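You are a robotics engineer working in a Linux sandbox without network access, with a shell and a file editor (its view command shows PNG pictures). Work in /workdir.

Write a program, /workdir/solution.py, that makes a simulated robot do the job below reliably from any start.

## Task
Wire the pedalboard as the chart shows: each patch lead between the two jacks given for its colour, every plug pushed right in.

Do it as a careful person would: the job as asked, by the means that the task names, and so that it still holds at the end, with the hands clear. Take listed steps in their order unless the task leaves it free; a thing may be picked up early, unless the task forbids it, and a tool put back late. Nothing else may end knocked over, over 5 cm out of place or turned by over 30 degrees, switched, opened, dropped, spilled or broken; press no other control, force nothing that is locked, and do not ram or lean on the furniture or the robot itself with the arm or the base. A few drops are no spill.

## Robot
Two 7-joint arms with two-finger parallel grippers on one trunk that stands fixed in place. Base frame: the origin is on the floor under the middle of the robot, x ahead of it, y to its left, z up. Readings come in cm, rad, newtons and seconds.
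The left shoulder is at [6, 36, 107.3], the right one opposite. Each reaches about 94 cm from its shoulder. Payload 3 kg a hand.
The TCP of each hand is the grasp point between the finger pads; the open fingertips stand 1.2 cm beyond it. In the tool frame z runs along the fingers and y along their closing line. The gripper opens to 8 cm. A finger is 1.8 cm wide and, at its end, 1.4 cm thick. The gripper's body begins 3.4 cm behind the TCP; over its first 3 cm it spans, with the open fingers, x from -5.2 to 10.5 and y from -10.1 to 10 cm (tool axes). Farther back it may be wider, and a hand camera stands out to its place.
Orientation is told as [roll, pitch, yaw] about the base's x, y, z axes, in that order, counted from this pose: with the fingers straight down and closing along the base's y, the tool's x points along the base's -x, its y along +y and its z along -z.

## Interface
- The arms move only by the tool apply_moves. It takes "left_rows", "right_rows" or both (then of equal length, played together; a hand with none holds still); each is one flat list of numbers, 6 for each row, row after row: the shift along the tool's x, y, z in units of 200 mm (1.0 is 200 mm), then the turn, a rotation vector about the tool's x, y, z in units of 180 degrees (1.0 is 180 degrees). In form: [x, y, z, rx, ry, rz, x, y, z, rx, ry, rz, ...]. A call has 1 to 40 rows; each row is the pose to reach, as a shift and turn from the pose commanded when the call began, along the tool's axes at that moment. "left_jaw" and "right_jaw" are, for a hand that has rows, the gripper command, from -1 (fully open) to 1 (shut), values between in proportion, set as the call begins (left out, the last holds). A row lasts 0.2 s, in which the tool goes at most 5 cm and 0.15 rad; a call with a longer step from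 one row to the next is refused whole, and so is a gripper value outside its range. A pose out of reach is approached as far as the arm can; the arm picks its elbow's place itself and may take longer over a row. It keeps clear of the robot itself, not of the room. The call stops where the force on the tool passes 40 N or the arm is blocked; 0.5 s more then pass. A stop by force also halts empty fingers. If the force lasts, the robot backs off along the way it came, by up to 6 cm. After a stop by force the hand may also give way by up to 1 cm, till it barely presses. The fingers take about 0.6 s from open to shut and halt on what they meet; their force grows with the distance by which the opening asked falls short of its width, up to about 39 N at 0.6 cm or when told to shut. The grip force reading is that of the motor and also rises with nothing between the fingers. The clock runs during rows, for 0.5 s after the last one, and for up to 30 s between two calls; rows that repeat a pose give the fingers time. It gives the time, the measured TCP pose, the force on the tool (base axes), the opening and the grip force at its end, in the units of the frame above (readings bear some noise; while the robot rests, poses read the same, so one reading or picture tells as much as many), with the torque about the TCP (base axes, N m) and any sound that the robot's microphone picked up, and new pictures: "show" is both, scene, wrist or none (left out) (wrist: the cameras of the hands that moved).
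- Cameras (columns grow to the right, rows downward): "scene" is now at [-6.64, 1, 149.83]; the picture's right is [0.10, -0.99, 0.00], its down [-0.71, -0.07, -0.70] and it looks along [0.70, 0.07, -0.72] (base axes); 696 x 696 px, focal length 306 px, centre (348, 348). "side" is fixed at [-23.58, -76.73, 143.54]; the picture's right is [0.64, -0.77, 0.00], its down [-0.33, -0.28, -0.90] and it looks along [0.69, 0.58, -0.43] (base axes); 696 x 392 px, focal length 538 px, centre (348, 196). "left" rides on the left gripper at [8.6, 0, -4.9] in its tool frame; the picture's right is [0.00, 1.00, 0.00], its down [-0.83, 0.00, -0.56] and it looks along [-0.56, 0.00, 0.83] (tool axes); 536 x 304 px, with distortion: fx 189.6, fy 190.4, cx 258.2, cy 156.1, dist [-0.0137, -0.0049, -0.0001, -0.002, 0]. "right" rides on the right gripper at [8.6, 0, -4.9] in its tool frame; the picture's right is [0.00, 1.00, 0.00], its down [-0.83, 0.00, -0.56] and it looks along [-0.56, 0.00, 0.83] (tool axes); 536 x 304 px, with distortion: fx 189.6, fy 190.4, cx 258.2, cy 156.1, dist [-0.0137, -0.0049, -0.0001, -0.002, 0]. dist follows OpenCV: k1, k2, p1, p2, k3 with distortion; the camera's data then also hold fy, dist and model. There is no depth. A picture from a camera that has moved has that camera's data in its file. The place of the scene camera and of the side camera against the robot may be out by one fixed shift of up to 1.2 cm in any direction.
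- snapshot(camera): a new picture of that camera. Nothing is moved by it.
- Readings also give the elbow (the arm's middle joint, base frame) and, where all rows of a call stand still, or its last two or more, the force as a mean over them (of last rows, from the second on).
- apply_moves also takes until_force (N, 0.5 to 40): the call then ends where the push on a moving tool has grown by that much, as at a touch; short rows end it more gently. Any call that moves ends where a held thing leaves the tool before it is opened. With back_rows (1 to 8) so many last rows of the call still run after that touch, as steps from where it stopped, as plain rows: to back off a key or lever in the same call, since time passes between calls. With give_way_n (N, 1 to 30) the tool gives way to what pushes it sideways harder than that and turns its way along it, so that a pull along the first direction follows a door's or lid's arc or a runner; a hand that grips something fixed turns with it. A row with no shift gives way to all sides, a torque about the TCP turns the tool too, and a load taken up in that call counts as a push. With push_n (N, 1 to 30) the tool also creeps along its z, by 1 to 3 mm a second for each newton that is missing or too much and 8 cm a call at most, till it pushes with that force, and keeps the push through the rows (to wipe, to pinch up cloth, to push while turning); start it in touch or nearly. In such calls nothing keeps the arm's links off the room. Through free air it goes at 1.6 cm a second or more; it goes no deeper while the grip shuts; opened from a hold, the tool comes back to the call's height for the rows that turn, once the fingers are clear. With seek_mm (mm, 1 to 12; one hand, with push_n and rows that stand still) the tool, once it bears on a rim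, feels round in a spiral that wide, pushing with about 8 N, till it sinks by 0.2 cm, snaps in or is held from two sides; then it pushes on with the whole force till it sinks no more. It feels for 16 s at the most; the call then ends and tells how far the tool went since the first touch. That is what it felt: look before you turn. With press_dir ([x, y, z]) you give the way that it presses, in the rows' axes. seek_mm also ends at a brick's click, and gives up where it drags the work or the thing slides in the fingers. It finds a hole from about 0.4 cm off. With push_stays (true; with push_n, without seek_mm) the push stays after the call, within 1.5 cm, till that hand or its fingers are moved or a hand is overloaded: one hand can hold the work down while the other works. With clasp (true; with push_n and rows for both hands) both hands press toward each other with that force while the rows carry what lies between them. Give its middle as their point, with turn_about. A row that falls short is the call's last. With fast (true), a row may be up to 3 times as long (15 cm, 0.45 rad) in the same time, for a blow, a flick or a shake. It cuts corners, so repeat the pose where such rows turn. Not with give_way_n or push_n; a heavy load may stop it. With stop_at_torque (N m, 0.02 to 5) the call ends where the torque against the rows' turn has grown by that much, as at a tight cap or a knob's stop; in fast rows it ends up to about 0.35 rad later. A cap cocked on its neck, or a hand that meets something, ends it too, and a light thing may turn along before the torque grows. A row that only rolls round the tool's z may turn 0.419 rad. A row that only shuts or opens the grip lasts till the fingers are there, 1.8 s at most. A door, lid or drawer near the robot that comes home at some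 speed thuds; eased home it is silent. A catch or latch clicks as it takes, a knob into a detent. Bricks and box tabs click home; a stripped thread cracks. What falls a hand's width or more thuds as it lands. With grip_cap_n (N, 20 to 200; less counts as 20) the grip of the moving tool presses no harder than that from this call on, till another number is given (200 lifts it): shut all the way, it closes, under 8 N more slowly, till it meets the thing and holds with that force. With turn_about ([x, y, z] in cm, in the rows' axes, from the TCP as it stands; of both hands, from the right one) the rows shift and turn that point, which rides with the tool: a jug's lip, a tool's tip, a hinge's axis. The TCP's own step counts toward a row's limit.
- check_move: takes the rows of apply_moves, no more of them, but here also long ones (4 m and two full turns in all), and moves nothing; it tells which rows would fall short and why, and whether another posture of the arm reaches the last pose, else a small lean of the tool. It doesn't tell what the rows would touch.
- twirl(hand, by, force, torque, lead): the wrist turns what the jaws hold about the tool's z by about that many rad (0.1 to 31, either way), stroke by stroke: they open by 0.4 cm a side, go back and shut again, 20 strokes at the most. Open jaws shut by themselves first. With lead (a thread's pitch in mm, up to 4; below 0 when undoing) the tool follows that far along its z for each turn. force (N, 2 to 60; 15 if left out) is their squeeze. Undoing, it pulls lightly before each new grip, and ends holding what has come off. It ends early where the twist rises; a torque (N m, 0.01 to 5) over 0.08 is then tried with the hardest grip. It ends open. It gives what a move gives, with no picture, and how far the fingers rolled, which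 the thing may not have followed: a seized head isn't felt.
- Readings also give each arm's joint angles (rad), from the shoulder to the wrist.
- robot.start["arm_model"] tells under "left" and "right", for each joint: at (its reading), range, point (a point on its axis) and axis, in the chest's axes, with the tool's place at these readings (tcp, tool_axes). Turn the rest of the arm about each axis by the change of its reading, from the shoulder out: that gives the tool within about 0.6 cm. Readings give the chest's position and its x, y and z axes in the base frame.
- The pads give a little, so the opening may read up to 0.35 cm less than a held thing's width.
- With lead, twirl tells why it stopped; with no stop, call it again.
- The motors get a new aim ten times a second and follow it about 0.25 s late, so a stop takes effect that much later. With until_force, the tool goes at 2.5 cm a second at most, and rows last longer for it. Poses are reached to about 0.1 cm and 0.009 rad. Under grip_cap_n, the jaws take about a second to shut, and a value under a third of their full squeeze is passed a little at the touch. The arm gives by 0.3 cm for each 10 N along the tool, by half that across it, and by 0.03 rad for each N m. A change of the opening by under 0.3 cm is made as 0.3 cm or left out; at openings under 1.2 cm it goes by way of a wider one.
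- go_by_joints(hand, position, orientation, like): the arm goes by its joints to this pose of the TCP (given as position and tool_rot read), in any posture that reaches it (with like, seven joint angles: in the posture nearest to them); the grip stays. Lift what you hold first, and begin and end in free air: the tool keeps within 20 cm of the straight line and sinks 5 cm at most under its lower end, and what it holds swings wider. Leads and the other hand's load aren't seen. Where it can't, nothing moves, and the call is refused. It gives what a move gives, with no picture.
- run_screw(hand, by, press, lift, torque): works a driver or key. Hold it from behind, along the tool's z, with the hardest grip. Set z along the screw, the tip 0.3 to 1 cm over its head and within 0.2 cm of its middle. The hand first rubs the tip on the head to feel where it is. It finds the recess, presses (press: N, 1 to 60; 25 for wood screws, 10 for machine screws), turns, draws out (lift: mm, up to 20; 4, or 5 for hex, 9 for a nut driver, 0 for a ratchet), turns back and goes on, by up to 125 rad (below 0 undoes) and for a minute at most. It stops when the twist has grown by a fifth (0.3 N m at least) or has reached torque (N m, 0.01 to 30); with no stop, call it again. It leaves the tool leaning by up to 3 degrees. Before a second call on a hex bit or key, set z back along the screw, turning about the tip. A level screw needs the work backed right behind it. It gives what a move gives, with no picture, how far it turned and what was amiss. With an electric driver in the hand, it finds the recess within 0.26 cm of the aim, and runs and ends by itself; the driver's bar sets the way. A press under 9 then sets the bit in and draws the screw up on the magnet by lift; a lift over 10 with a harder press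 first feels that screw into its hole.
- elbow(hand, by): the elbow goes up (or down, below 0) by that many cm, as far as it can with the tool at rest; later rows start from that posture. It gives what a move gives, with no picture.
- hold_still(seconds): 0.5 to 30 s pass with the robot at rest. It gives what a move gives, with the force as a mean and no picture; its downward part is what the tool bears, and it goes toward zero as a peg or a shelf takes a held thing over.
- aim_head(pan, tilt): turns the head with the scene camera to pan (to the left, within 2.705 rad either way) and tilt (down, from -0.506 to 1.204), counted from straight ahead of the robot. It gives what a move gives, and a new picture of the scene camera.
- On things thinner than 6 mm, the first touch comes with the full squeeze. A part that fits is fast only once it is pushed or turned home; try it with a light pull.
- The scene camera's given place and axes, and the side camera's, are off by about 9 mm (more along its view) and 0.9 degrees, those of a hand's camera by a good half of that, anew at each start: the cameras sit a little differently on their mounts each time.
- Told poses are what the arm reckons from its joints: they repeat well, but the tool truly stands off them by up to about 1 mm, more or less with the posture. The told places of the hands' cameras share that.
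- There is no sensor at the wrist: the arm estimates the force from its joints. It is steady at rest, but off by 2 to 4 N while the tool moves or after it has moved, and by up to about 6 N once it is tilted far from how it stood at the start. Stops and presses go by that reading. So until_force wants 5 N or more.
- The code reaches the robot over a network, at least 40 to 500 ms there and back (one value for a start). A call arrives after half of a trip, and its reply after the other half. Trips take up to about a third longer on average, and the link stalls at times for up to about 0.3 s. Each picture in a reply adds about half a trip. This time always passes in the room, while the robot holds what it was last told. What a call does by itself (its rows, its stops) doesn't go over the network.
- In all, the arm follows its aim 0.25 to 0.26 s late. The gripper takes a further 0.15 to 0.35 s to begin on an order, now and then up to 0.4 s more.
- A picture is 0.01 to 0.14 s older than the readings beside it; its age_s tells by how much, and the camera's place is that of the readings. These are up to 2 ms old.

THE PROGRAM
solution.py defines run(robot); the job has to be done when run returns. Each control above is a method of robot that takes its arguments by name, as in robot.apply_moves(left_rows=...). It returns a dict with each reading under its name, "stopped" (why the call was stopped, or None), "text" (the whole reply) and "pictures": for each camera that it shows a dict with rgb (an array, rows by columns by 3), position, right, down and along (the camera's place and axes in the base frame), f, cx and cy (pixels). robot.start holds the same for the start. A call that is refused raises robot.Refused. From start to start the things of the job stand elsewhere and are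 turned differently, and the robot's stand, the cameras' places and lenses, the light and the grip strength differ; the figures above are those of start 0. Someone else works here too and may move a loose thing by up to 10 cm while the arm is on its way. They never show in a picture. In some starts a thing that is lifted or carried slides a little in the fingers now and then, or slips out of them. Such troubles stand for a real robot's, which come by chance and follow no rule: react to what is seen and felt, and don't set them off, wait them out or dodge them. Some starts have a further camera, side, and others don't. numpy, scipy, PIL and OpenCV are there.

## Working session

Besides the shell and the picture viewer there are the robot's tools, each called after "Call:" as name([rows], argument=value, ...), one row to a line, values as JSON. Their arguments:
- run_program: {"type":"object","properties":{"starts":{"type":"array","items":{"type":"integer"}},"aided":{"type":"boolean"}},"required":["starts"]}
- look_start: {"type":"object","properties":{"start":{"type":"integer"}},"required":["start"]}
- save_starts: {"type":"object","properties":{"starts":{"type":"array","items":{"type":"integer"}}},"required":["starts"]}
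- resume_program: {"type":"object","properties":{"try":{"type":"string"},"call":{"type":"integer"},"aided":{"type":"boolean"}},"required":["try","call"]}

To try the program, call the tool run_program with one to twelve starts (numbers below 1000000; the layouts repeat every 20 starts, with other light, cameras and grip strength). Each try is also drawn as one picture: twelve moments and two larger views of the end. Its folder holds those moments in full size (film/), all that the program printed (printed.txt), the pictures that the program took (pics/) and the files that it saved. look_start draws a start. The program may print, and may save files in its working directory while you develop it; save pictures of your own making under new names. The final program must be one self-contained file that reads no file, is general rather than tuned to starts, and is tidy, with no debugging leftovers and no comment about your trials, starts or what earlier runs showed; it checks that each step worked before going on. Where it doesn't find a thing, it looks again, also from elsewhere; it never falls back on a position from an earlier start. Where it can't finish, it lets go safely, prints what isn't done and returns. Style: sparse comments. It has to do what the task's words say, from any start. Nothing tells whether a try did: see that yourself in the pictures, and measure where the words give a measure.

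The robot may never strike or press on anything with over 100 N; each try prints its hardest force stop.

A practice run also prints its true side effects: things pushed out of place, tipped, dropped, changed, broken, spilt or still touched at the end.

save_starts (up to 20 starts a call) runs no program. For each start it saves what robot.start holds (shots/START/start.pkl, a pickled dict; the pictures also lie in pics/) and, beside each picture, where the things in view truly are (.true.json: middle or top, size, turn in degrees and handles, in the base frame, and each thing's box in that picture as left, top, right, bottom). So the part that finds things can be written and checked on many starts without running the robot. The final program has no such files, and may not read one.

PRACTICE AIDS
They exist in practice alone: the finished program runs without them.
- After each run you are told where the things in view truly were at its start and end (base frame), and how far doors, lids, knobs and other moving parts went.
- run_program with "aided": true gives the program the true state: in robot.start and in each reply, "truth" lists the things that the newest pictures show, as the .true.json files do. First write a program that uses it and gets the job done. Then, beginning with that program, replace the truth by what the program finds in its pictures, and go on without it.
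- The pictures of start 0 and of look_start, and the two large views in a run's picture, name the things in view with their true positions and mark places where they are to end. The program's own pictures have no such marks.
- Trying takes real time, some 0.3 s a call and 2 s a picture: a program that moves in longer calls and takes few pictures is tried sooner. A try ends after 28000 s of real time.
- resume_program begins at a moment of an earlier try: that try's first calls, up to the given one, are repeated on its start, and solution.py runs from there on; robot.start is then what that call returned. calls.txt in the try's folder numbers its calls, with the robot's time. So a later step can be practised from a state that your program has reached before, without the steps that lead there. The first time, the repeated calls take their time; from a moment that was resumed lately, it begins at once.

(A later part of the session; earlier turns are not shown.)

```bash
cd /workdir; cat src/a_base.py src/c_arm.py src/dbg.py
```

```text
"""Wire a pedalboard with patch leads as its chart shows. Lengths are in cm, angles in degrees."""
import itertools
from collections import namedtuple

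import cv2
import numpy as np
from scipy.optimize import least_squares
from scipy.spatial.transform import Rotation

UP = np.array([0.0, 0.0, 1.0])
FINGERS_DOWN = np.diag([-1.0, 1.0, -1.0])
PAD = np.array([0.2, 4.38, 0.06])  # middle of an open finger's pad, tool axes

# The pedalboard's frame lies midway along the row of jacks, with x into the pedals.
PEDALS = ("white", "yellow", "black", "teal", "purple")
PEDAL_Y = 9.5 * np.arange(2, -3, -1)
JACKS = np.array([[0.0, y + side, 0.0] for y in PEDAL_Y for side in (1.8, -1.8)])
JACK_HEIGHT = 4.4


def turn(axis, degrees):
    return Rotation.from_euler(axis, degrees, degrees=True).as_matrix()


def attitude(tilt, yaw=0.0, roll=0.0):
    return turn("z", yaw) @ turn("x", roll) @ turn("y", -tilt) @ FINGERS_DOWN


def place(pose, points):
    """Points of a frame that stands at pose (x, y, z, yaw), in base axes."""
    return np.asarray(points, float) @ turn("z", pose[3]).T + pose[:3]


def local(pose, points):
    return (np.asarray(points, float) - pose[:3]) @ turn("z", pose[3])


def grid(*axes):
    return np.stack(np.meshgrid(*axes, indexing="ij"), -1).reshape(-1, len(axes))


def span(half, step):
    return np.arange(-round(half / step), round(half / step) + 1) * step


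def wrap(degrees):
    return (degrees + 180) % 360 - 180


class View:
    """A picture with its camera, corrected by the mount error (shift, rotation vector)."""

    def __init__(self, picture, mount=np.zeros(6), gain=np.ones(3), fingers=None):
        self.picture = picture
        self.gain = gain
        self.fingers = fingers
        axes = np.array([picture[k] for k in ("right", "down", "along")], float).T
        self.eye = np.array(picture["position"], float) + axes @ mount[:3]
        self.axes = axes @ Rotation.from_rotvec(mount[3:]).as_matrix()
        self.focal = np.array([picture["f"], picture.get("fy", picture["f"])])
        self.centre = np.array([picture["cx"], picture["cy"]])
        self.dist = np.array(picture.get("dist", np.zeros(5)), float)

    @property
    def rgb(self):
        return (self.picture["rgb"] * self.gain).astype(np.float32)

    def distort(self, n):
        k1, k2, p1, p2, k3 = self.dist
        x, y = n[..., 0], n[..., 1]
        r = np.minimum(x * x + y * y, 3.5)
        g = 1 + r * (k1 + r * (k2 + r * k3))
        return np.stack([x * g + 2 * p1 * x * y + p2 * (r + 2 * x * x),
                         y * g + 2 * p2 * x * y + p1 * (r + 2 * y * y)], -1)

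    def project(self, points):
        q = (np.asarray(points, float) - self.eye) @ self.axes
        n = np.clip(q[..., :2] / np.maximum(q[..., 2:], 1e-3), -4, 4)
        return self.distort(n) * self.focal + self.centre

    def shows(self, points, margin=3):
        uv = self.project(points)
        size = np.array(self.picture["rgb"].shape[1::-1])
        return np.all((uv > margin) & (uv < size - 1 - margin), -1)

    def clear_of_fingers(self, points):
        u, v = np.moveaxis(self.project(points), -1, 0)
        if self.fingers is None:
            return np.ones(u.shape, bool)
        (left, top), (right, _) = self.project(self.fingers)
        below = v - top + 4
        return (below < 0) | (u < left - 4 - 1.4 * below) | (u > right + 4 + 1.4 * below)

    def sample(self, image, points):
        """The image's values at a rows x columns array of points; zero outside the picture."""
        uv = self.project(points).astype(np.float32)
        return cv2.remap(image, uv[..., 0], uv[..., 1], cv2.INTER_LINEAR)


def find_pads(pictures, expected):
    """Pixels of the two finger pads: the dark blobs that stay put while the scenery changes."""
    bright = cv2.GaussianBlur(np.max([p["rgb"].max(2) for p in pictures], 0).astype(np.float32), (0, 0), 0.7)
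    found = []
    for u, v in np.round(expected).astype(int):
        left, top = u - 65, v - 60
        part = bright[top:top + 120, left:left + 130]
        pad = cv2.blur(part, (13, 21)).min()
        dark = (part < pad + 0.3 * (np.median(part) - pad)).astype(np.uint8)
        dark = cv2.morphologyEx(dark, cv2.MORPH_OPEN, np.ones((7, 7), np.uint8))
        _, _, stats, middles = cv2.connectedComponentsWithStats(dark)
        if len(stats) < 2:
            return None
        k = 1 + stats[1:, cv2.CC_STAT_AREA].argmax()
        if not 950 < stats[k, cv2.CC_STAT_AREA] < 2300:
            return None
        found.append(middles[k] + (left, top))
    return np.array(found)


def white_balance(pictures):
    """Channel gains that turn the bright, nearly colourless parts of the room grey."""
    rgb = np.concatenate([p["rgb"][::4, ::4].reshape(-1, 3) for p in pictures]).astype(float) + 1
    rgb = rgb[(rgb.min(1) > np.percentile(rgb.min(1), 60)) & (rgb.max(1) < 250)]
    grey = np.median(rgb / rgb.mean(1, keepdims=True), 0)
    return 1 / grey


class Trouble(Exception):
    """A step that did not work."""


class Arm:
    def __init__(self, robot, side):
        self.robot, self.side = robot, side
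        self.mount, self.gain = np.zeros(6), np.ones(3)
        self.home = np.array([42.0, 48.0 if side == "left" else -48.0, 108.0])
        self.hold = None
        model = robot.start["arm_model"][side]
        chest, frame = np.array(robot.start["chest position"]), np.array(robot.start["chest axes"])
        points = chest + model["point"] @ frame
        self.hinges = list(zip(points, model["axis"] @ frame, model["at"]))
        self.limits = np.transpose(model["range"]) + [[0.1], [-0.1]]
        self.tool = chest + model["tcp"] @ frame, (model["tool_axes"] @ frame).T
        self.shoulder = points[0]
        self.length = np.linalg.norm(points[3] - points[1]) + np.linalg.norm(points[4] - points[3])
        wrist = (points[5] - self.tool[0]) @ self.tool[1]
        self.wrist = np.hypot(wrist[0], wrist[1]), wrist[2]
        self.read(robot.start)

    def read(self, reply):
        self.position = np.array(reply[self.side + "_position"])
        self.axes = Rotation.from_euler("xyz", reply[self.side + "_tool_rot"]).as_matrix() @ FINGERS_DOWN
        self.joints = np.array(reply[self.side + "_joint angles"])
        self.force = np.array(reply[self.side + "_wrist_force"])
        self.width = reply[self.side + "_grip_width"]
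        self.stopped = reply.get("stopped")
        self.snapped = "snap" in str(reply.get("heard"))
        self.picture = (reply.get("pictures") or {}).get(self.side)
        DBG.reply(self, reply)  #D

    def send(self, control, **arguments):
        try:
            self.read(control(**arguments))
        except self.robot.Refused as refusal:
            raise Trouble(f"a move of the {self.side} hand was refused ({refusal})") from refusal

    def reaches(self, position, axes, spare=2.0):
        aside, behind = self.wrist
        x, y, z = np.transpose((position - self.shoulder) @ axes)
        return np.hypot(np.hypot(x, y) - aside, z + behind) < self.length - spare

    def nearest(self, position, axes, freedom=(1, 1, 0)):
        """The position, drawn in toward the shoulder till the arm reaches it."""
        while not self.reaches(position, axes):
            position = position + 0.02 * (self.shoulder - position) * freedom
        return position

    def posture(self, position, axes):
        """Joint angles for a pose with the elbow up, or None."""
        def residuals(joints):
            p, a = self.tool
            for (point, axis, zero), angle in zip(self.hinges[::-1], joints[::-1]):
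                r = cv2.Rodrigues(axis * (angle - zero))[0]
                p, a = point + r @ (p - point), r @ a
            return np.r_[p - position, 30 * (a - axes).ravel(), 0.2 * joints[2], 0.1 * joints[4]]

        wrist = position + self.wrist[1] * axes[:, 2] - self.shoulder
        bearing, yaw = np.arctan2(wrist[1], wrist[0]), np.arctan2(-axes[0, 1], axes[1, 1])
        sense = self.hinges[0][1][2]
        guess = np.clip([sense * bearing, 0.3, 0, 2.1, 0, 0.7, sense * (bearing - yaw)], *self.limits)
        fit = least_squares(residuals, guess, bounds=self.limits, ftol=1e-3, max_nfev=60)
        return fit.x if abs(fit.fun[:12]).max() < 0.1 else None

    def astray(self):
        """Whether the rows have let the arm drift far from the elbow-up posture."""
        joints = self.posture(self.position, self.axes)
        return joints is not None and abs(joints - self.joints).max() > 0.8

    def tool_points(self, points):
        return self.position + np.asarray(points) @ self.axes.T

    def view(self):
        if self.picture is None:
            self.play([(self.position, self.axes)], look=True)
        outer = self.width / 2 + 1.4
        return View(self.picture, self.mount, self.gain, self.tool_points([(0.9, -outer, 1.2), (0.9, outer, 1.2)]))

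    def check_arrival(self, position):
        if self.stopped or np.linalg.norm(self.position - position) > 1.5:
            raise Trouble(f"the {self.side} hand was held up ({self.stopped})")

    def go(self, position, axes):
        """Travel through free air by the joints, in stretches short enough to stay near the straight line."""
        start, first = self.position, self.axes
        swing = Rotation.from_matrix(first.T @ axes).as_rotvec()
        stretches = 1 + int(np.linalg.norm(position - start) / 45)
        for share in np.arange(1, stretches + 1) / stretches:
            p, a = start + share * (position - start), first @ Rotation.from_rotvec(share * swing).as_matrix()
            joints = self.posture(p, a)
            if joints is None and share < 1:
                continue
            if joints is None:
                raise Trouble(f"the {self.side} hand does not reach {np.round(p)}")
            self.send(self.robot.go_by_joints, hand=self.side, position=p.tolist(), like=joints.tolist(),
                      orientation=Rotation.from_matrix(a @ FINGERS_DOWN).as_euler("xyz").tolist())
            self.check_arrival(p)

    def play(self, poses, opening=None, look=False, **options):
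        """Run through poses, one a row. Rows add to the last command, so they also undo its error."""
        for first in range(0, len(poses), 40):
            rows = [np.r_[(p - self.position) @ self.axes / 20,
                          Rotation.from_matrix(self.axes.T @ a).as_rotvec() / np.pi]
                    for p, a in poses[first:first + 40]]
            call = {self.side + "_rows": np.ravel(rows).tolist(), **options}
            if opening is not None:
                call[self.side + "_jaw"] = 1 - opening / 4
            if look and first + 40 >= len(poses):
                call["show"] = "wrist"
            self.send(self.robot.apply_moves, **call)
            if self.stopped:
                break

    def move(self, *stations, step=4.4, rest=0, **options):
        """Go through (position, axes) stations, starting and ending gently; step is cm a row at most."""
        stations = [(self.position, self.axes), *stations]
        turns = [Rotation.from_matrix(a.T @ b).as_rotvec() for (_, a), (_, b) in zip(stations, stations[1:])]
        shifts = np.diff([p for p, _ in stations], axis=0)
        rows = np.maximum(np.linalg.norm(shifts, axis=1) / step, np.linalg.norm(turns, axis=1) / 0.14) + 1e-6
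        marks = np.r_[0, np.cumsum(rows)]
        ramp = min(3, int(marks[-1] / 2))
        pace = np.convolve(np.ones(int(np.ceil(marks[-1]))), np.ones(ramp + 1))
        poses = []
        for at in np.interp(np.cumsum(pace) / pace.sum() * marks[-1], marks, np.arange(len(marks))):
            k = min(int(at), len(turns) - 1)
            position, axes = stations[k]
            part = Rotation.from_rotvec((at - k) * turns[k]).as_matrix()
            poses.append((position + (at - k) * shifts[k], axes @ part))
        self.play(poses + poses[-1:] * (rest + options.get("look", 0)), **options)

    def shift(self, by, **options):
        self.move((self.position + by, self.axes), **options)

    def grip(self, opening, **options):
        """Set the fingers, and give them time till they rest."""
        for _ in range(3):
            before = self.width
            self.play([(self.position, self.axes)] * 5, opening, **options)
            there = self.width < 1.45 if opening == 0 else abs(self.width - opening) < 0.35
            if there or abs(self.width - before) < 0.05:
                return


import pickle, sys, time
class Dbg:
    def __init__(s):
        s.f=open('log.txt','w');s.items=[];s.clock=0;s.n=0
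        np.set_printoptions(precision=2,suppress=True,linewidth=250)
    def log(s,*a):
        print('%6.1f'%s.clock,*[round(float(x),2) if isinstance(x,(float,np.floating)) else x for x in a],file=s.f,flush=True)
    def reply(s,arm,r):
        s.clock=r.get('clock',s.clock);s.n+=1
        fr=sys._getframe(2);names=[]
        while fr and len(names)<8: names.append(fr.f_code.co_name);fr=fr.f_back
        tag='<'.join([n for n in names if n not in('play','move','read','send','cross','travel','look','wire','run','<module>','step')][:2])
        extra=''
        if arm.picture is not None:
            s.items.append((tag,arm.side,arm.mount.copy(),arm.gain.copy(),{k:v for k,v in r.items() if k not in('text','arm_model')}))
            extra='pic%d'%(len(s.items)-1)
            if arm.width<1.5 or arm.hold:
                T=[t for t in r.get('truth',[]) if 'plug' in t['name'] and np.linalg.norm(np.array(t['centre'])-arm.position)<4]
                for t in sorted(T,key=lambda t:np.linalg.norm(np.array(t['centre'])-arm.position))[:1]:
                    extra+=' inhand %s tilt %s'%((np.array(t['centre'])-arm.position)@arm.axes@attitude(15).T,t['tilt'])
        extra+=' q%s'%np.round(arm.joints,1).tolist() if tag[:2] in('go','sw','sh') else ''
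        s.log('   .',tag,arm.side[0],arm.position,np.round(np.degrees(r[arm.side+'_tool_rot']),1),arm.force,arm.width,r.get('heard') or '',(arm.stopped or '')[:60],extra)
    def scene(s,robot,tag):
        if 'truth' not in robot.start: return
        r=robot.snapshot(camera='scene');s.log(tag,[(t['name'][0],t['centre'],t['tilt']) for t in r['truth'] if 'plug' in t['name'] and t['centre'][2]>77.5 and abs(t['centre'][2]-80.3)>0.15])
    def save(s): pickle.dump(s.items,open('log.pkl','wb'))
DBG=Dbg()
```

```bash
cd /workdir; sed -n 1,420p src/d_job.py
```

```text
TILT = 15
HOLD = np.array([0.25, 0.0, -0.77])  # a held plug's middle from the TCP, along and above its heading
HOME_DEPTH = -PLUG_SHOULDER - HOLD[0]  # TCP from the pedal's front when the plug is right in
STIFFNESS = 30.0  # N/cm
HAND = np.vstack([grid(np.linspace(-3.4, 3.4, 5), np.linspace(-10.1, 10, 21), (-3.4, -5)),
                  grid((-5.2,), np.linspace(-6, 6, 7), (-3.4, -5)),
                  grid((6, 8, 10.5), (-2.5, 0, 2.5), (-3.4, -5))])
SKEWS, ROLLS = (0, 10, -10, 20, -20, 30, -30, 38, -38), (0, 4, -4, 7, -7)
TWIST = (8.4, 0, -8.4, 0) * 4
SEATED = 0.4  # the widest gap that a plug which is right in seems to have

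# Hand heights over the boards at which a lead's lower plug clears the pedals and at which it grazes the boards.
HANG, GRAZE = 49, (43.5, 41)
HANG_TILT, HANG_LEAD = 45, 9.0
# Laying that plug down: the hand's way back, share of the way to the jack, height and tilt.
LAY = ((7, 0, 34, 32), (11, 0, 26, 22), (11, 0.15, 18, 15), (11, 0.5, 16, 15))

Hold = namedtuple("Hold", "colour tilt drop")


def heading(yaw):
    return turn("z", yaw)[:, 0]


class Job:
    def __init__(self, robot):
        self.robot = robot
        self.arms = [Arm(robot, "left"), Arm(robot, "right")]
        self.pedals = self.bench = self.chart = None
        self.wiring, self.labels = {}, {}
        self.loose = {colour: [] for colour in LEADS}
        self.plugged = {}
        self.doubts = set()  # jacks whose plug may not be right in
        self.let_downs = []  # places where a plug was expected but not got

    @property
    def level(self):
        """Height of the axis of a plug that lies on the boards."""
        return self.pedals[2] - JACK_HEIGHT + PLUG_RADIUS

    # Getting about

    def travel(self, arm, position, axes, **options):
        """Go to a pose by way of a height that clears the pedals, with the other arm out of the way."""
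        for other in self.arms:
            if other is not arm:
                self.park(other)
        self.cross(arm, position, axes, **options)

    def cross(self, arm, position, axes, **options):
        clear = 0 if self.pedals is None else self.pedals[2] + 8.5
        astray = arm.astray()
        if arm.position[2] < clear + 6 * astray - 0.5:
            arm.move((np.r_[arm.position[:2], clear + 6 * astray], arm.axes), step=3)
        if astray:
            arm.go(arm.position, arm.axes)
        arm.go(np.r_[position[:2], max(position[2], clear)], axes)
        arm.move((position, axes), **options)
        arm.check_arrival(position)

    def park(self, arm, **options):
        if np.linalg.norm(arm.position - arm.home) > 2:
            self.cross(arm, arm.home, attitude(0), **options)

    def look(self, arm, position, axes):
        """A view from this pose, or from as near to it as the arm reaches."""
        self.travel(arm, arm.nearest(position, axes), axes, look=True)
        return arm.view()

    def nearer_first(self, point):
        return sorted(self.arms, key=lambda arm: np.linalg.norm(arm.shoulder - point[:3]))

    # Finding things

    def survey(self, offset):
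        """Find the pedals, the chart and the leads, and calibrate both hand cameras on the way."""
        album = {arm: [arm.view()] for arm in self.arms}
        for arm in self.arms:
            self.cross(arm, arm.home + offset, attitude(0), opening=8, rest=3, look=True)
            album[arm].append(arm.view())
        self.glance(offset[1] / 15)
        first, second = self.nearer_first(self.pedals)
        side = np.sign(local(self.pedals, second.shoulder)[1])
        tours = {first: ((-17, 0, 20, 0), (-6, -12, 9, 15), (-15, 0, 11, 15), (-6, 12, 9, 15)),
                 second: ((-17, 22, 17, 0), (-7, 19, 9, 15), (-12, 28, 10, 15))}
        for arm, tour in tours.items():
            views = [self.look(arm, place(self.pedals, (x, y * side, z)) + offset, attitude(tilt, self.pedals[3]))
                     for x, y, z, tilt in tour]
            album[arm] += views
            if arm is second:
                sheet, leads = self.chart_view(arm, 0), self.table_view(arm, place(self.chart, (-17, 0, 0)), 18)
                album[arm] += [sheet, leads]
            self.calibrate(arm, album[arm], views, arm is first)
        self.bench = self.pedals.copy()
        self.read_wiring([self.corrected(second, sheet)])
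        for colour in LEADS:
            self.spot(self.corrected(second, leads), colour, place(self.chart, (-17, 0, 0)), (16, 26))
        ends = [self.lane_of(plug) for plugs in self.loose.values() for plug in plugs]
        nearest = min(ends, key=abs, default=-30)
        self.seam = (nearest + np.sign(nearest) * 24) / 2
        self.extent = min(ends + [-22]), max(ends + [22])
        DBG.log("survey", self.pedals, self.chart, self.wiring, self.loose, self.seam)  #D

    def glance(self, askew):
        """Find the pedals and the chart roughly with the head camera."""
        for pan, tilt in ((0, 0.72), (0.45, 0.7), (-0.45, 0.7), (0, 0.5), (0, 0.95)):
            reply = self.robot.aim_head(pan=pan + askew, tilt=tilt)
            picture = reply["pictures"]["scene"]
            view = View(picture, gain=white_balance([picture]))
            score, pedals = find_row(view, PEDAL_MODEL, (65, 0, 80), (30, 55), np.arange(68, 94, 3.0), span(16, 8), 0.8)
            chart_score, chart, _ = find_chart(view, pedals[:3] * (1, 0, 1) + (20, 0, 15), (25, 60), span(24, 4),
                                               pedals[3], [place(pedals, box((-2, 14), (-26, 26), (-4, 4)))])
            DBG.log("glance", score, pedals, chart_score, chart)  #D
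            if score > 0.4 and chart_score > 0.25:
                self.pedals, self.chart = pedals, chart
                return
        raise Trouble("the pedalboard and the chart were not found")

    @staticmethod
    def corrected(arm, view):
        return View(view.picture, arm.mount, arm.gain, view.fingers)

    def calibrate(self, arm, album, views, with_pedals):
        """Fit the camera's mount to the finger pads and the jacks, and with it the pedalboard's pose."""
        for tilt in (-25, 45, None):
            pads = arm.tool_points([PAD * (1, -1, 1), PAD])
            picture = arm.view().picture
            pixels = find_pads([view.picture for view in album], View(picture).project(pads))
            if pixels is not None:
                break
            if tilt is None:
                raise Trouble(f"the {arm.side} camera does not show its fingers")
            album.append(self.look(arm, place(self.pedals, (-8, 0, 25)), attitude(tilt)))
        arm.gain = white_balance([view.picture for view in album])
        spread = np.r_[[0.5] * 3, [0.007] * 3]
        arm.mount, _ = fit_pose(lambda m: View(picture, m).project(pads) - pixels, np.zeros(6), spread)
        if with_pedals:
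            _, self.pedals = find_row(self.corrected(arm, views[0]), PEDAL_MODEL, self.pedals[:3], (8, 8),
                                      self.pedals[2] + span(5, 1), self.pedals[3] + span(4, 4), 0.5)
        for reach in (1.1, 0.5):
            sights = [(view.picture, sight_jacks(self.corrected(arm, view), self.pedals, range(len(JACKS)), reach))
                      for view in views]
            sights = [(p, *map(np.array, zip(*pairs))) for p, pairs in sights if pairs]

            def residuals(x):
                return np.vstack([View(picture, x[:6]).project(pads) - pixels] +
                                 [View(p, x[:6]).project(place(x[6:], at)) - seen for p, at, seen in sights])

            x, good = fit_pose(residuals, np.r_[np.zeros(6), self.pedals],
                               np.r_[spread, np.array([2, 2, 2, 4]) * (1 if with_pedals else 0.004)])
            DBG.log("calibrate", arm.side, x[:3], np.degrees(x[3:6]), x[6:], good.sum(), len(good), residuals(x).std(), residuals(x)[:2].ravel())  #D
            if good.sum() < 9:
                raise Trouble("the jacks were not found")
            arm.mount = x[:6]
            if with_pedals:
                self.pedals = x[6:]
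        if with_pedals:
            for k, jack in enumerate(JACKS):
                at = place(self.pedals, jack + LABEL)
                view = min((self.corrected(arm, view) for view in views), key=lambda v: np.linalg.norm(v.eye - at))
                self.labels[k] = face_patch(view, view.rgb.sum(2), self.pedals, jack + LABEL, LABEL_SIZE)[1]

    def pedal_bulk(self):
        parts = [box((-0.3, 12), (-24, 24), (-JACK_HEIGHT, 2.8)), box((2, 12), (-23, 23), (0, 4.1))]
        parts += [JACKS[k] + box((-4.2, 0), (-0.9, 0.9), (-0.9, 0.9)) for k in self.plugged]
        return [place(self.pedals, part) for part in parts]

    def chart_view(self, arm, aside):
        return self.look(arm, place(self.chart, (-21, aside, 16)), attitude(28, self.chart[3]))

    def read_wiring(self, views):
        for aside in (0, 0, 7, -7):
            view = views.pop() if views else self.chart_view(self.nearer_first(self.chart)[0], aside)
            for yaw in self.chart[3] + np.array([0, 7, -7, 14, -14]):
                score, chart, wiring = find_chart(view, self.chart[:3], (12, 12), span(9, 1.5), yaw, self.pedal_bulk())
                DBG.log("chart", score, chart, wiring)  #D
                if score > 0.3 and wiring:
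                    self.chart, self.wiring = chart, wiring
                    return
        raise Trouble("the chart could not be read")

    def track(self, view):
        """Update the pedalboard's pose from a close view; False if it is not where it was."""
        pose = self.pedals
        free = [k for k in range(len(JACKS)) if k not in self.plugged]
        for reach in (1.2, 0.4):
            pairs = sight_jacks(view, pose, free, reach, self.labels)
            if len(pairs) < 4:
                return False
            at, seen = map(np.array, zip(*pairs))
            x, good = fit_pose(lambda x: view.project(place(np.insert(x, 2, pose[2]), at)) - seen,
                               pose[[0, 1, 3]], np.array([1.0, 1.0, 1.5]))
            pose = np.insert(x, 2, pose[2])
        agree = colours_agree(view, pose)
        DBG.log("track", pose, good.sum(), len(good), agree, np.ptp(at[good, 1]) if good.any() else 0)  #D
        if good.sum() < 4 or np.ptp(at[good, 1]) < 5 or not agree:
            return False
        self.pedals = pose
        return True

    def face(self, arm, k, aside):
        """Look at the pedals from above jack k and measure where they are."""
        for attempt in range(4):
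            view = self.look(arm, place(self.pedals, JACKS[k] + (-6, aside * (-1) ** attempt, 8.5)),
                             attitude(TILT, self.pedals[3]))
            if self.track(view):
                return view
            view = self.look(arm, place(self.pedals, JACKS[k] * 0.6 + (-8, 0, 19)), attitude(0, self.pedals[3]))
            score, pose = find_row(view, PEDAL_MODEL, self.pedals[:3], (14, 14), self.pedals[2:3],
                                   self.pedals[3] + span(24, 6), 0.5)
            DBG.log("refind", score, pose)  #D
            if score > 0.3:
                self.pedals = pose
        raise Trouble("the pedalboard is out of sight")

    def table_view(self, arm, point, height=13.0):
        point = np.r_[point[:2], self.level + height]
        return self.look(arm, point + (7.5 - 0.62 * height) * heading(self.bench_yaw), attitude(0, self.bench_yaw))

    @property
    def bench_yaw(self):
        return (self.pedals if self.bench is None else self.bench)[3]

    def hidden(self):
        return self.pedal_bulk() + [place(self.chart, CHART_BULK)]

    def missing(self, colour):
        return [k for k in self.wiring[colour] if k not in self.plugged]

    def believable(self, plug):
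        on_boards = -15 < local(self.bench, plug[:3])[0] < 10
        return on_boards and sum(np.linalg.norm(plug[:3] - other[:3]) < 1.5 for other in self.let_downs) < 2

    def spot(self, view, colour, point, reach=(14, 16)):
        """Update a lead's loose plugs from a view; gives those that it shows."""
        found = find_plugs(view, colour, np.r_[point[:2], self.level], reach, self.hidden())
        DBG.log("spot", colour, [(round(s, 2), p) for s, p in found])  #D
        found = [pose for score, pose in found if score > 0.37 and self.believable(pose)]
        unseen = [plug for plug in self.loose[colour]
                  if not (view.shows(plug[:3], 15) and (abs(plug[:2] - point[:2]) < reach).all())
                  and not any(np.linalg.norm(plug[:3] - pose[:3]) < 1.5 for pose in found)]
        held = sum(arm.hold is not None and arm.hold.colour == colour for arm in self.arms)
        self.loose[colour] = (found + unseen)[:len(self.missing(colour)) - held]
        return found

    def hunt(self, colour):
        """Look for a lead's loose plugs where they should be, then all along the boards, till there is a plan."""
        plan, known = self.plan(colour), self.loose[colour]
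        near = known[0][:3] if known else place(self.chart, (-17, 0, 0))
        ends = local(self.bench, place(self.chart, [(0, -21, 0), (0, 21, 0)]))[:, 1]
        sweep = [place(self.bench, (-4, y, 0)) for y in np.arange(min(*ends, -24), max(*ends, 24) + 14, 14)]
        sightings = 0
        for point in [near] + sorted(sweep, key=lambda p: np.linalg.norm(p - near)):
            arm = plan[0] if plan else self.viewer(point)
            view, plan = self.table_view(arm, point, 13 if point is near else 17), None
            if self.spot(view, colour, point):
                for other in self.others(colour)[1]:
                    if any(np.linalg.norm(a[:3] - b[:3]) < 12 for a in self.loose[other] for b in self.loose[colour]):
                        self.spot(view, other, point)
                plan, sightings = self.plan(colour), sightings + 1
                if plan or sightings > 1:
                    return plan
        return None

    def viewer(self, point):
        """The arm to look at a point with: one that is out already, if it gets there."""
        above = np.r_[point[:2], self.level + 13]
        able = [arm for arm in self.nearer_first(point) if arm.reaches(above, attitude(0))]
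        out = [arm for arm in able if np.linalg.norm(arm.position - arm.home) > 2]
        return (out + able + self.nearer_first(point))[0]

    # Planning

    def room(self, lanes, done, waiting):
        """Free width beside each lane in front of the pedals, given the leads that are in or still wait."""
        spans = [(self.seam, self.seam)]
        for colour in done:
            ys = [self.lane_of(self.jack(k)) for k in self.wiring[colour]]
            spans.append((min(ys) - 2, max(ys) + 2))
        for colour in waiting:
            if self.loose[colour]:
                ys = [self.lane_of(plug) for plug in self.loose[colour]]
                spans.append((min(ys) - 1, max(ys) + 1))
        return np.min([np.maximum(low - lanes, lanes - high) for low, high in spans], 0)

    def lanes(self):
        return np.arange(self.extent[0], self.extent[1], 0.5)

    def lane_of(self, point):
        return local(self.bench, point[:3])[1]

    def jack(self, k):
        return place(self.pedals, JACKS[k])

    def at_lane(self, lane, back=8.5):
        """Where a plug lies in a lane, this far before the pedals."""
        front = min(0, local(self.bench, self.pedals[:3])[0])
        return place(self.bench, np.stack(np.broadcast_arrays(front - back, lane, self.level - self.bench[2]), -1))

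    def hang_pose(self, point, height):
        return point + HANG_LEAD * heading(self.bench[3]) + height * UP, attitude(HANG_TILT, self.bench[3])

    def landing(self, k, done, waiting, arm=None):
        """Merit and lane of the best place for the loose plug while its mate goes into jack k."""
        lanes = self.lanes()
        apart = abs(lanes - self.lane_of(self.jack(k)))
        merit = np.minimum(self.room(lanes, done, waiting), 7) - 0.1 * abs(apart - 12)
        merit -= 2 * np.maximum(0, 10 - apart) + 2 * np.maximum(0, apart - 20)
        if arm:
            merit -= 30 * ~arm.reaches(*self.hang_pose(self.at_lane(lanes), HANG))
        return merit.max(), lanes[merit.argmax()]

    def resting_place(self, arm, taker):
        """The nearest clear place for the held plug where the taker can grasp it and its cable stays slack."""
        colour, (depth, lane, _) = arm.hold.colour, local(self.bench, arm.position)
        backs, lanes = grid(8 - np.arange(max(8 + depth, 1)), self.lanes()).T
        points, axes = self.at_lane(lanes, backs), attitude(TILT, self.bench[3])
        merit = np.minimum(self.room(lanes, *self.others(colour)), 2.7)
        merit -= 0.15 * np.linalg.norm((points - arm.position)[:, :2], axis=1)
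        merit -= 30 * ~(arm.reaches(points + UP, axes) & taker.reaches(points + UP, axes, 3.5))
        for mate in self.loose[colour]:
            aside = np.sign(lane - self.lane_of(mate)) * (lanes - self.lane_of(mate))
            merit -= 2 * np.maximum(0, (3 if local(self.bench, mate[:3])[0] > 3 else 8) - aside)
            merit -= 2 * np.maximum(0, np.linalg.norm(points - mate[:3], axis=1) - 24)
        for k in set(self.wiring[colour]) & set(self.plugged):
            merit -= 2 * np.maximum(0, abs(np.linalg.norm(points - self.jack(k), axis=1) - 18) - 6)
        points = points[np.argsort(-merit)]
        return next((p for p in points if self.clearance(p - HOLD[2] * UP, axes, 2.1) > 0.1), points[0])

    def order(self):
        def merit(leads):
            return sum(max(self.landing(k, leads[:n], leads[n + 1:])[0] for k in self.wiring[colour])
                       for n, colour in enumerate(leads))

        def distance(colour):
            return min((np.linalg.norm(plug[:3] - self.pedals[:3]) for plug in self.loose[colour]), default=100)

        return max(itertools.permutations(sorted(LEADS, key=distance)), key=lambda leads: round(merit(leads)))

    def others(self, colour):
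        """The other leads that are in, and those that are not."""
        done = [c for c in LEADS if c != colour and c in self.plugged.values()]
        return done, [c for c in LEADS if c != colour and self.missing(c)]

    def clearance(self, position, axes, opening, plug=None):
        """How far the hand stays from the pedals, the chart and the other plugs."""
        fingers = grid((-0.9, 0, 0.9), np.outer((-1, 1), opening / 2 + np.array([0, 0.7, 1.4])).ravel(), (1.2, 0.2))
        points = position + np.vstack([HAND, fingers]) @ axes.T
        blocks = [(self.pedals, (0, -22.6, -5), (12, 22.6, 2.6)), (self.pedals, (2, -22, 0), (12, 22, 4.1)),
                  (self.pedals, (0, -24, -5), (12, 24, -2))]
        blocks += [(self.pedals, JACKS[k] - (5, 0.7, 0.7), JACKS[k] + 0.7) for k in self.plugged]
        blocks += [(other, (-2.2, -0.68, -0.7), (PLUG_TIP, 0.68, 0.7)) for plugs in self.loose.values()
                   for other in plugs if plug is None or np.linalg.norm(other[:3] - plug[:3]) > 1.2]
        gaps = [np.maximum(low - local(pose, points), local(pose, points) - high).max(1) for pose, low, high in blocks]
        sheet = local(self.chart, points)
        gaps.append(np.maximum((sheet @ turn("y", CHART_LEAN - 90))[:, 2] - 0.7, abs(sheet[:, 1]) - 21))
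        return np.min(gaps)

    def grasp_for(self, arm, plug):
        """The straightest free grasp of a lying plug, as (position, axes, opening, skew), or None."""
        options = []
        for skew, roll, spare in itertools.product(SKEWS, ROLLS, (0, 0.8)):
            yaw, slant = plug[3] + skew, np.radians(abs(skew))
            opening = 2 * PLUG_RADIUS / np.cos(slant) + 1.8 * np.tan(slant) + 0.7 + spare
            axes = attitude(TILT, yaw, roll)
            position = plug[:3] - axes @ attitude(TILT).T @ HOLD + abs(roll) * 0.025 * UP
            if abs(wrap(yaw)) < 125 and arm.reaches(position, axes, 1):
                gap = self.clearance(position, axes, opening, plug)
                merit = min(gap, 0.7) + 0.3 * spare * (gap > 0.5) - (skew / 45) ** 2 - abs(roll / 8.5) ** 3
                options += [(merit, (position, axes, opening, abs(skew)))] if gap > 0 else []
        best = (grasp for _, grasp in sorted(options, key=lambda option: -option[0])[:6])
        return next((grasp for grasp in best if arm.posture(*grasp[:2]) is not None), None)

    def at_jack(self, k, depth, tilt=TILT, drop=-HOLD[2]):
        return place(self.pedals, JACKS[k] + (depth, 0, drop)), attitude(tilt, self.pedals[3])

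    def serves(self, arm, k):
        return arm.reaches(*self.at_jack(k, HOME_DEPTH), spare=3)

    def lies_ready(self, plug, k):
        """Whether a plug can be left where it is while its mate goes into jack k."""
        x, y, _ = local(self.pedals, plug[:3]) - JACKS[k]
        return -12 < x < -4 and 6 < abs(y) < 23 and any(self.grasp_for(arm, plug) for arm in self.arms)

    def plan(self, colour):
        """The best arm, plug and jack to go on with; None if there is no grasp."""
        jacks = self.missing(colour)
        plans = []
        for arm, plug in itertools.product(self.arms, self.loose[colour]):
            grasp = self.grasp_for(arm, plug)
            for k in jacks if grasp else ():
                merit = 0.1 * -grasp[3] - 0.01 * np.linalg.norm(plug[:3] - arm.shoulder)
                if self.serves(arm, k):
                    merit += 6 + (len(jacks) == 2) * self.landing(k, *self.others(colour), arm)[0]
                else:
                    merit -= 0.03 * np.linalg.norm(plug[:3] - self.jack(k))
                plans.append((merit, (arm, plug, k)))
        return max(plans, key=lambda plan: plan[0])[1] if plans else None

    # Handling

    def close_on(self, arm, colour, position, axes, opening):
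        """Come down round a plug and grip it."""
        arm.move((position + 1.9 * UP, axes), step=1.5, opening=opening)
        arm.move((position, axes), step=0.45, until_force=7)
        if arm.position[2] > position[2] + 0.35:
            arm.shift(5 * UP)
            raise Trouble(f"something lies beside the {colour} plug")
        arm.grip(0)
        arm.play([(arm.position, arm.axes)], look=True)  #D
        if not 1.1 < arm.width < 1.42:
            self.release(arm, opening)
            raise Trouble(f"the {colour} plug was not caught")

    def pick(self, arm, colour, plug):
        self.let_downs.append(plug)
        for attempt in range(5):
            grasp = self.grasp_for(arm, plug)
```

```bash
cd /workdir; sed -n 420,720p src/d_job.py
```

```text
            grasp = self.grasp_for(arm, plug)
            if grasp is None:
                raise Trouble(f"the {colour} plug cannot be grasped where it lies")
            position, axes, opening, skew = grasp
            off = np.linalg.norm(arm.position - position - 4 * UP)
            if attempt and off < 0.7 and abs(arm.width - opening) < 0.5 and np.trace(axes.T @ arm.axes) > 2.97:
                break
            if off > 4:
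                self.travel(arm, position + 4 * UP, axes, step=3, opening=opening, look=True)
            else:
                arm.move((position + 4 * UP, axes), step=2, rest=2, opening=opening, look=True)
            score, seen = fit_plug(arm.view(), colour, plug, self.hidden(), 1.5)
            DBG.log("fit", colour, round(score, 2), seen, "skew", skew, "open", opening)  #D
            if score < 0.45:
                raise Trouble(f"the {colour} plug is not where it was")
            self.loose[colour] = [seen if other is plug else other for other in self.loose[colour]]
            plug = seen
        self.close_on(arm, colour, position, axes, opening)
        self.loose[colour] = [other for other in self.loose[colour] if other is not plug]
        self.let_downs = []
        arm.hold = Hold(colour, np.degrees(np.arcsin(-arm.axes[2, 0])), arm.position[2] - self.level)
        DBG.log("held", arm.hold, arm.width)  #D

    def regrip(self, arm, k, gap):
        """Take hold of the plug in jack k again, coming from above."""
        colour = self.plugged[k]
        position, axes = self.at_jack(k, HOME_DEPTH - max(gap or 0, 0))
        arm.move((position + 4 * UP, axes), step=2, rest=2, opening=2.2)
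        self.close_on(arm, colour, position, axes, 2.2)
        arm.hold = Hold(colour, TILT, arm.position[2] - self.pedals[2])

    def release(self, arm, opening):
        arm.grip(opening)
        arm.hold = None
        arm.shift(3.5 * UP, step=1.5)

    def check_hold(self, arm):
        if arm.width < 1.1:
            colour, arm.hold = arm.hold.colour, None
            self.loose[colour].append(np.r_[arm.position[:2], self.level, 0])
            raise Trouble(f"the {colour} plug slipped out")

    def put_down(self, arm, taker):
        """Lay the held plug down; one that was just picked up stays low, so that its cable can't flip over."""
        hold, yaw = arm.hold, self.bench[3]
        point = self.resting_place(arm, taker)
        DBG.log("put", point)  #D
        position, axes = point - HOLD[0] * heading(yaw) + hold.drop * UP, attitude(hold.tilt, yaw)
        if arm.position[2] < self.level + 2 and abs(self.lane_of(arm.position)) > 30:
            corner = position + (self.lane_of(arm.position) - self.lane_of(position)) * heading(yaw + 90)
            arm.move((arm.position + 2 * UP, arm.axes), (corner + 2 * UP, arm.axes), (position + 2 * UP, axes), step=1)
        else:
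            self.travel(arm, position + 2 * UP, axes, step=3)
        self.check_hold(arm)
        arm.move((position + 0.05 * UP, axes), step=0.45, until_force=7)
        self.loose[hold.colour].append(np.r_[point, yaw])
        arm.grip(2.4)
        arm.shift(1.4 * UP, step=0.7)
        self.release(arm, 8)

    def swing_over(self, arm, k):
        """Lift the lead till its other plug hangs free, and lay that down beside jack k, tip ahead."""
        colour, yaw = arm.hold.colour, self.bench[3]
        _, lane = self.landing(k, *self.others(colour), arm)
        DBG.log("lane", colour, k, lane)  #D
        spot = self.at_lane(lane)
        mate = np.r_[(self.loose[colour] or [arm.position])[0][:2], self.level]
        axes = attitude(HANG_TILT, yaw)
        arm.move((np.r_[arm.position[:2], max(arm.position[2], self.level + 10)], arm.axes), step=3)
        aloft = self.hang_pose(spot, HANG)[0] - 4 * heading(yaw)
        drawn_back = aloft + (self.lane_of(mate) - lane) * heading(yaw + 90)
        for point in (mate + 28 * UP - 3 * heading(yaw), drawn_back):
            arm.go(arm.nearest(point, axes, (1, 0.2, 0)), axes)
            self.check_hold(arm)
        self.loose[colour] = [np.r_[spot, yaw]]
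        arm.go(aloft, axes)
        DBG.scene(self.robot, "hang")  #D
        arm.move((aloft - (HANG - GRAZE[0] - 0.5) * UP, axes), self.hang_pose(spot, GRAZE[0]), step=0.7)
        arm.move(self.hang_pose(spot, GRAZE[1]), step=0.08)
        DBG.scene(self.robot, "graze")  #D
        self.check_hold(arm)
        across = (self.lane_of(self.jack(k)) - lane) * heading(yaw + 90)
        arm.move(*[(self.hang_pose(spot, height)[0] - back * heading(yaw) + share * across, attitude(tilt, yaw))
                   for back, share, height, tilt in LAY], step=1.8, look=True)
        self.check_hold(arm)
        self.spot(arm.view(), colour, spot)

    def insert(self, arm, k):
        hold = arm.hold
        mates = self.loose[hold.colour] + [self.jack(j) for j in self.wiring[hold.colour] if j != k]
        self.face(arm, k, np.copysign(3.5, self.lane_of(self.jack(k)) - self.lane_of(mates[0])))
        self.check_hold(arm)
        clear = HOME_DEPTH - PLUG_TIP + PLUG_SHOULDER

        def pose(depth):
            return self.at_jack(k, depth, hold.tilt, hold.drop + 0.04)

        position, axes = pose(clear - 2)
        arm.move((position + 3 * UP, axes), (position, axes), step=2.5)
        arm.move(pose(clear - 1.2), step=0.5)
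        arm.move(pose(clear - 0.6), step=0.4)
        arm.play([(arm.position, arm.axes)], look=True)  #D
        self.check_hold(arm)
        rest = arm.force
        arm.move(pose(HOME_DEPTH + 0.3), step=0.2, until_force=8)
        DBG.log("push", k, round(-self.gap(arm), 2), arm.force - rest, arm.snapped)  #D
        self.plugged[k] = hold.colour
        self.doubts.add(k)
        snapped = self.drive_home(arm, rest)
        if not snapped and self.gap(arm) > 1.5:
            self.pull_out(arm, k)
            raise Trouble(f"the {hold.colour} plug did not go into its jack")
        DBG.log("IN", k, hold.colour, snapped, 0)  #D
        self.release(arm, 2.2)
        self.secure(arm, k, snapped)

    def gap(self, arm):
        return HOME_DEPTH - local(self.pedals, arm.position)[0]

    def twist(self, arm, advance):
        """Work the held plug to and fro about its axis, which lets it slide with little force on the pedalboard."""
        ahead, axis = heading(self.pedals[3]), arm.position - arm.hold.drop * UP
        poses = []
        for n, angle in enumerate(TWIST, 1):
            twist = Rotation.from_rotvec(np.radians(angle) * ahead).as_matrix()
            poses.append((axis + twist @ (arm.position - axis) + advance * n / len(TWIST) * ahead, twist @ arm.axes))
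        arm.play(poses)

    def drive_home(self, arm, rest):
        """Twist the plug in till it snaps or goes no farther; gives whether it snapped."""
        ahead, snapped, gaps = heading(self.pedals[3]), arm.snapped, [self.gap(arm)]

        def push():
            return (rest - arm.force) @ ahead

        while not snapped and gaps[-1] > -1.0 and len(gaps) < 17:
            if len(gaps) > 2 and gaps[-1] > 2.2 or len(gaps) > 4 and gaps[-4] - gaps[-1] < 0.12:
                break
            self.twist(arm, np.clip(0.3 + (8 - push()) / STIFFNESS, 0.05, 0.55))
            snapped = arm.snapped
            gaps.append(self.gap(arm))
            DBG.log("twist", 0, np.array([-gaps[-1], 0, 0]), arm.force - rest, snapped)  #D
        if snapped and push() < 7:
            arm.shift((9 - push()) / STIFFNESS * ahead, step=0.2)
        arm.shift(-max(push() - 2, 0) / STIFFNESS * ahead)
        return snapped

    def pull_out(self, arm, k):
        ahead, rest = heading(self.pedals[3]), arm.force
        for _ in range(20):
            if self.gap(arm) > PLUG_TIP - PLUG_SHOULDER or arm.width < 1.1:
                break
            self.twist(arm, -np.clip(0.35 + (8 - (arm.force - rest) @ ahead) / STIFFNESS, 0.1, 0.6))
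            DBG.log("untwist", self.gap(arm), arm.force - rest)  #D
        if arm.width < 1.1:
            self.release(arm, 2.2)
            raise Trouble(f"the {self.plugged[k]} plug does not come out")
        del self.plugged[k]
        arm.shift(-2.5 * ahead, step=0.5, until_force=12)

    def seat(self, arm, k):
        """How far the plug stands out of jack k; None if that can't be seen."""
        for aside in (2, -4):
            view = self.face(arm, k, aside)
            gap = sight_seat(view, self.pedals, k, self.plugged[k])
            if gap is not None:
                return gap
            if sight_jacks(view, self.pedals, [k], 0.3):
                raise Trouble(f"the {self.plugged.pop(k)} plug is not in its jack")
        return None

    def secure(self, arm, k, snapped):
        """Check that the plug in jack k is right in, and push it again if it is not."""
        for attempt in range(4):
            gap = self.seat(arm, k)
            if snapped if gap is None else gap < SEATED and (snapped or attempt):
                self.doubts.discard(k)
                return
            self.doubts.add(k)
            if attempt < 3:
                self.regrip(arm, k, gap)
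                snapped = self.drive_home(arm, arm.force)
                self.release(arm, 2.2)

    # The job

    def server(self, k):
        return max(self.nearer_first(self.jack(k)), key=lambda arm: self.serves(arm, k))

    def step(self, colour):
        """Get one of the lead's loose plugs into its jack, or nearer to it; False if none can be taken."""
        plan = self.hunt(colour)
        seated = [k for k in self.wiring[colour] if k in self.plugged]
        if plan:
            arm, plug, k = plan
            DBG.log("PLAN", colour, arm.side, plug, k, 0, self.serves(arm, k))  #D
            self.pick(arm, colour, plug)
        elif seated:
            print(f"the loose {colour} plug cannot be taken; starting that lead anew")
            arm, k = self.server(seated[0]), seated[0]
            DBG.log("PLAN", colour, arm.side, np.zeros(4), k, 0, "UNPLUG")  #D
            self.regrip(arm, k, self.seat(arm, k))
            self.pull_out(arm, k)
            self.loose[colour], self.let_downs = [], []
        else:
            self.let_downs = []
            return False
        if not self.serves(arm, k):
            self.put_down(arm, self.server(k))
            return True
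        for _ in range(3):
            if len(self.missing(colour)) == 1 or any(self.lies_ready(mate, k) for mate in self.loose[colour]):
                break
            self.swing_over(arm, k)
        self.insert(arm, k)
        return True

    def wire(self, colour):
        for _ in range(10):
            try:
                if not self.missing(colour) or not self.step(colour):
                    return
            except Trouble as trouble:
                print(trouble)
                DBG.log("TROUBLE", trouble)  #D
                self.let_go()

    def inspect(self):
        """Look at every plug once more, and push in what has come loose."""
        for group in np.array_split(np.arange(len(JACKS)), 3):
            arm = self.server(group[1])
            view = self.face(arm, group[1], 0)
            gaps = {k: sight_seat(view, self.pedals, k, self.plugged[k]) for k in group.tolist() if k in self.plugged}
            for k, gap in gaps.items():
                if gap is None or gap >= SEATED or k in self.doubts:
                    self.secure(self.server(k), k, k not in self.doubts)

    def let_go(self):
        for arm in self.arms:
            try:
                if arm.hold and self.gap(arm) < 2.2 and abs(arm.position[2] - self.pedals[2] - 0.8) < 0.6:
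                    self.release(arm, 2.2)
                elif arm.hold:
                    self.check_hold(arm)
                    self.put_down(arm, arm)
            except Trouble as trouble:
                print(trouble)

    def withdraw(self):
        self.let_go()
        for arm in self.arms:
            try:
                if arm.width < 1.5:
                    self.release(arm, 3)
                self.park(arm)
            except Trouble as trouble:
                print(trouble)

    def undone(self):
        if not self.wiring:
            return list(LEADS)
        return [c for c in LEADS if self.missing(c) or self.doubts & set(self.wiring[c])]

    def work(self):
        for offset in ((0, 0, 0), (-2, 3, 2), (-1, -3, 1)):
            try:
                self.survey(np.array(offset))
                break
            except Trouble as trouble:
                print(trouble)
                DBG.log("TROUBLE", trouble)  #D
        else:
            return
        order = self.order()
        DBG.log("order", order)  #D
        for _ in range(3):
            for colour in order:
                self.wire(colour)
                DBG.save()  #D
            try:
                self.inspect()
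                if not self.undone():
                    return
            except Trouble as trouble:
                print(trouble)
                DBG.log("TROUBLE", trouble)  #D
                self.let_go()


def run(robot):
    job = Job(robot)
    try:
        job.work()
    finally:
        job.withdraw()
        DBG.save()  #D
    undone = job.undone()
    print(f"Not done: the {', '.join(undone)} lead(s)." if undone else "All five leads are plugged in.")
```

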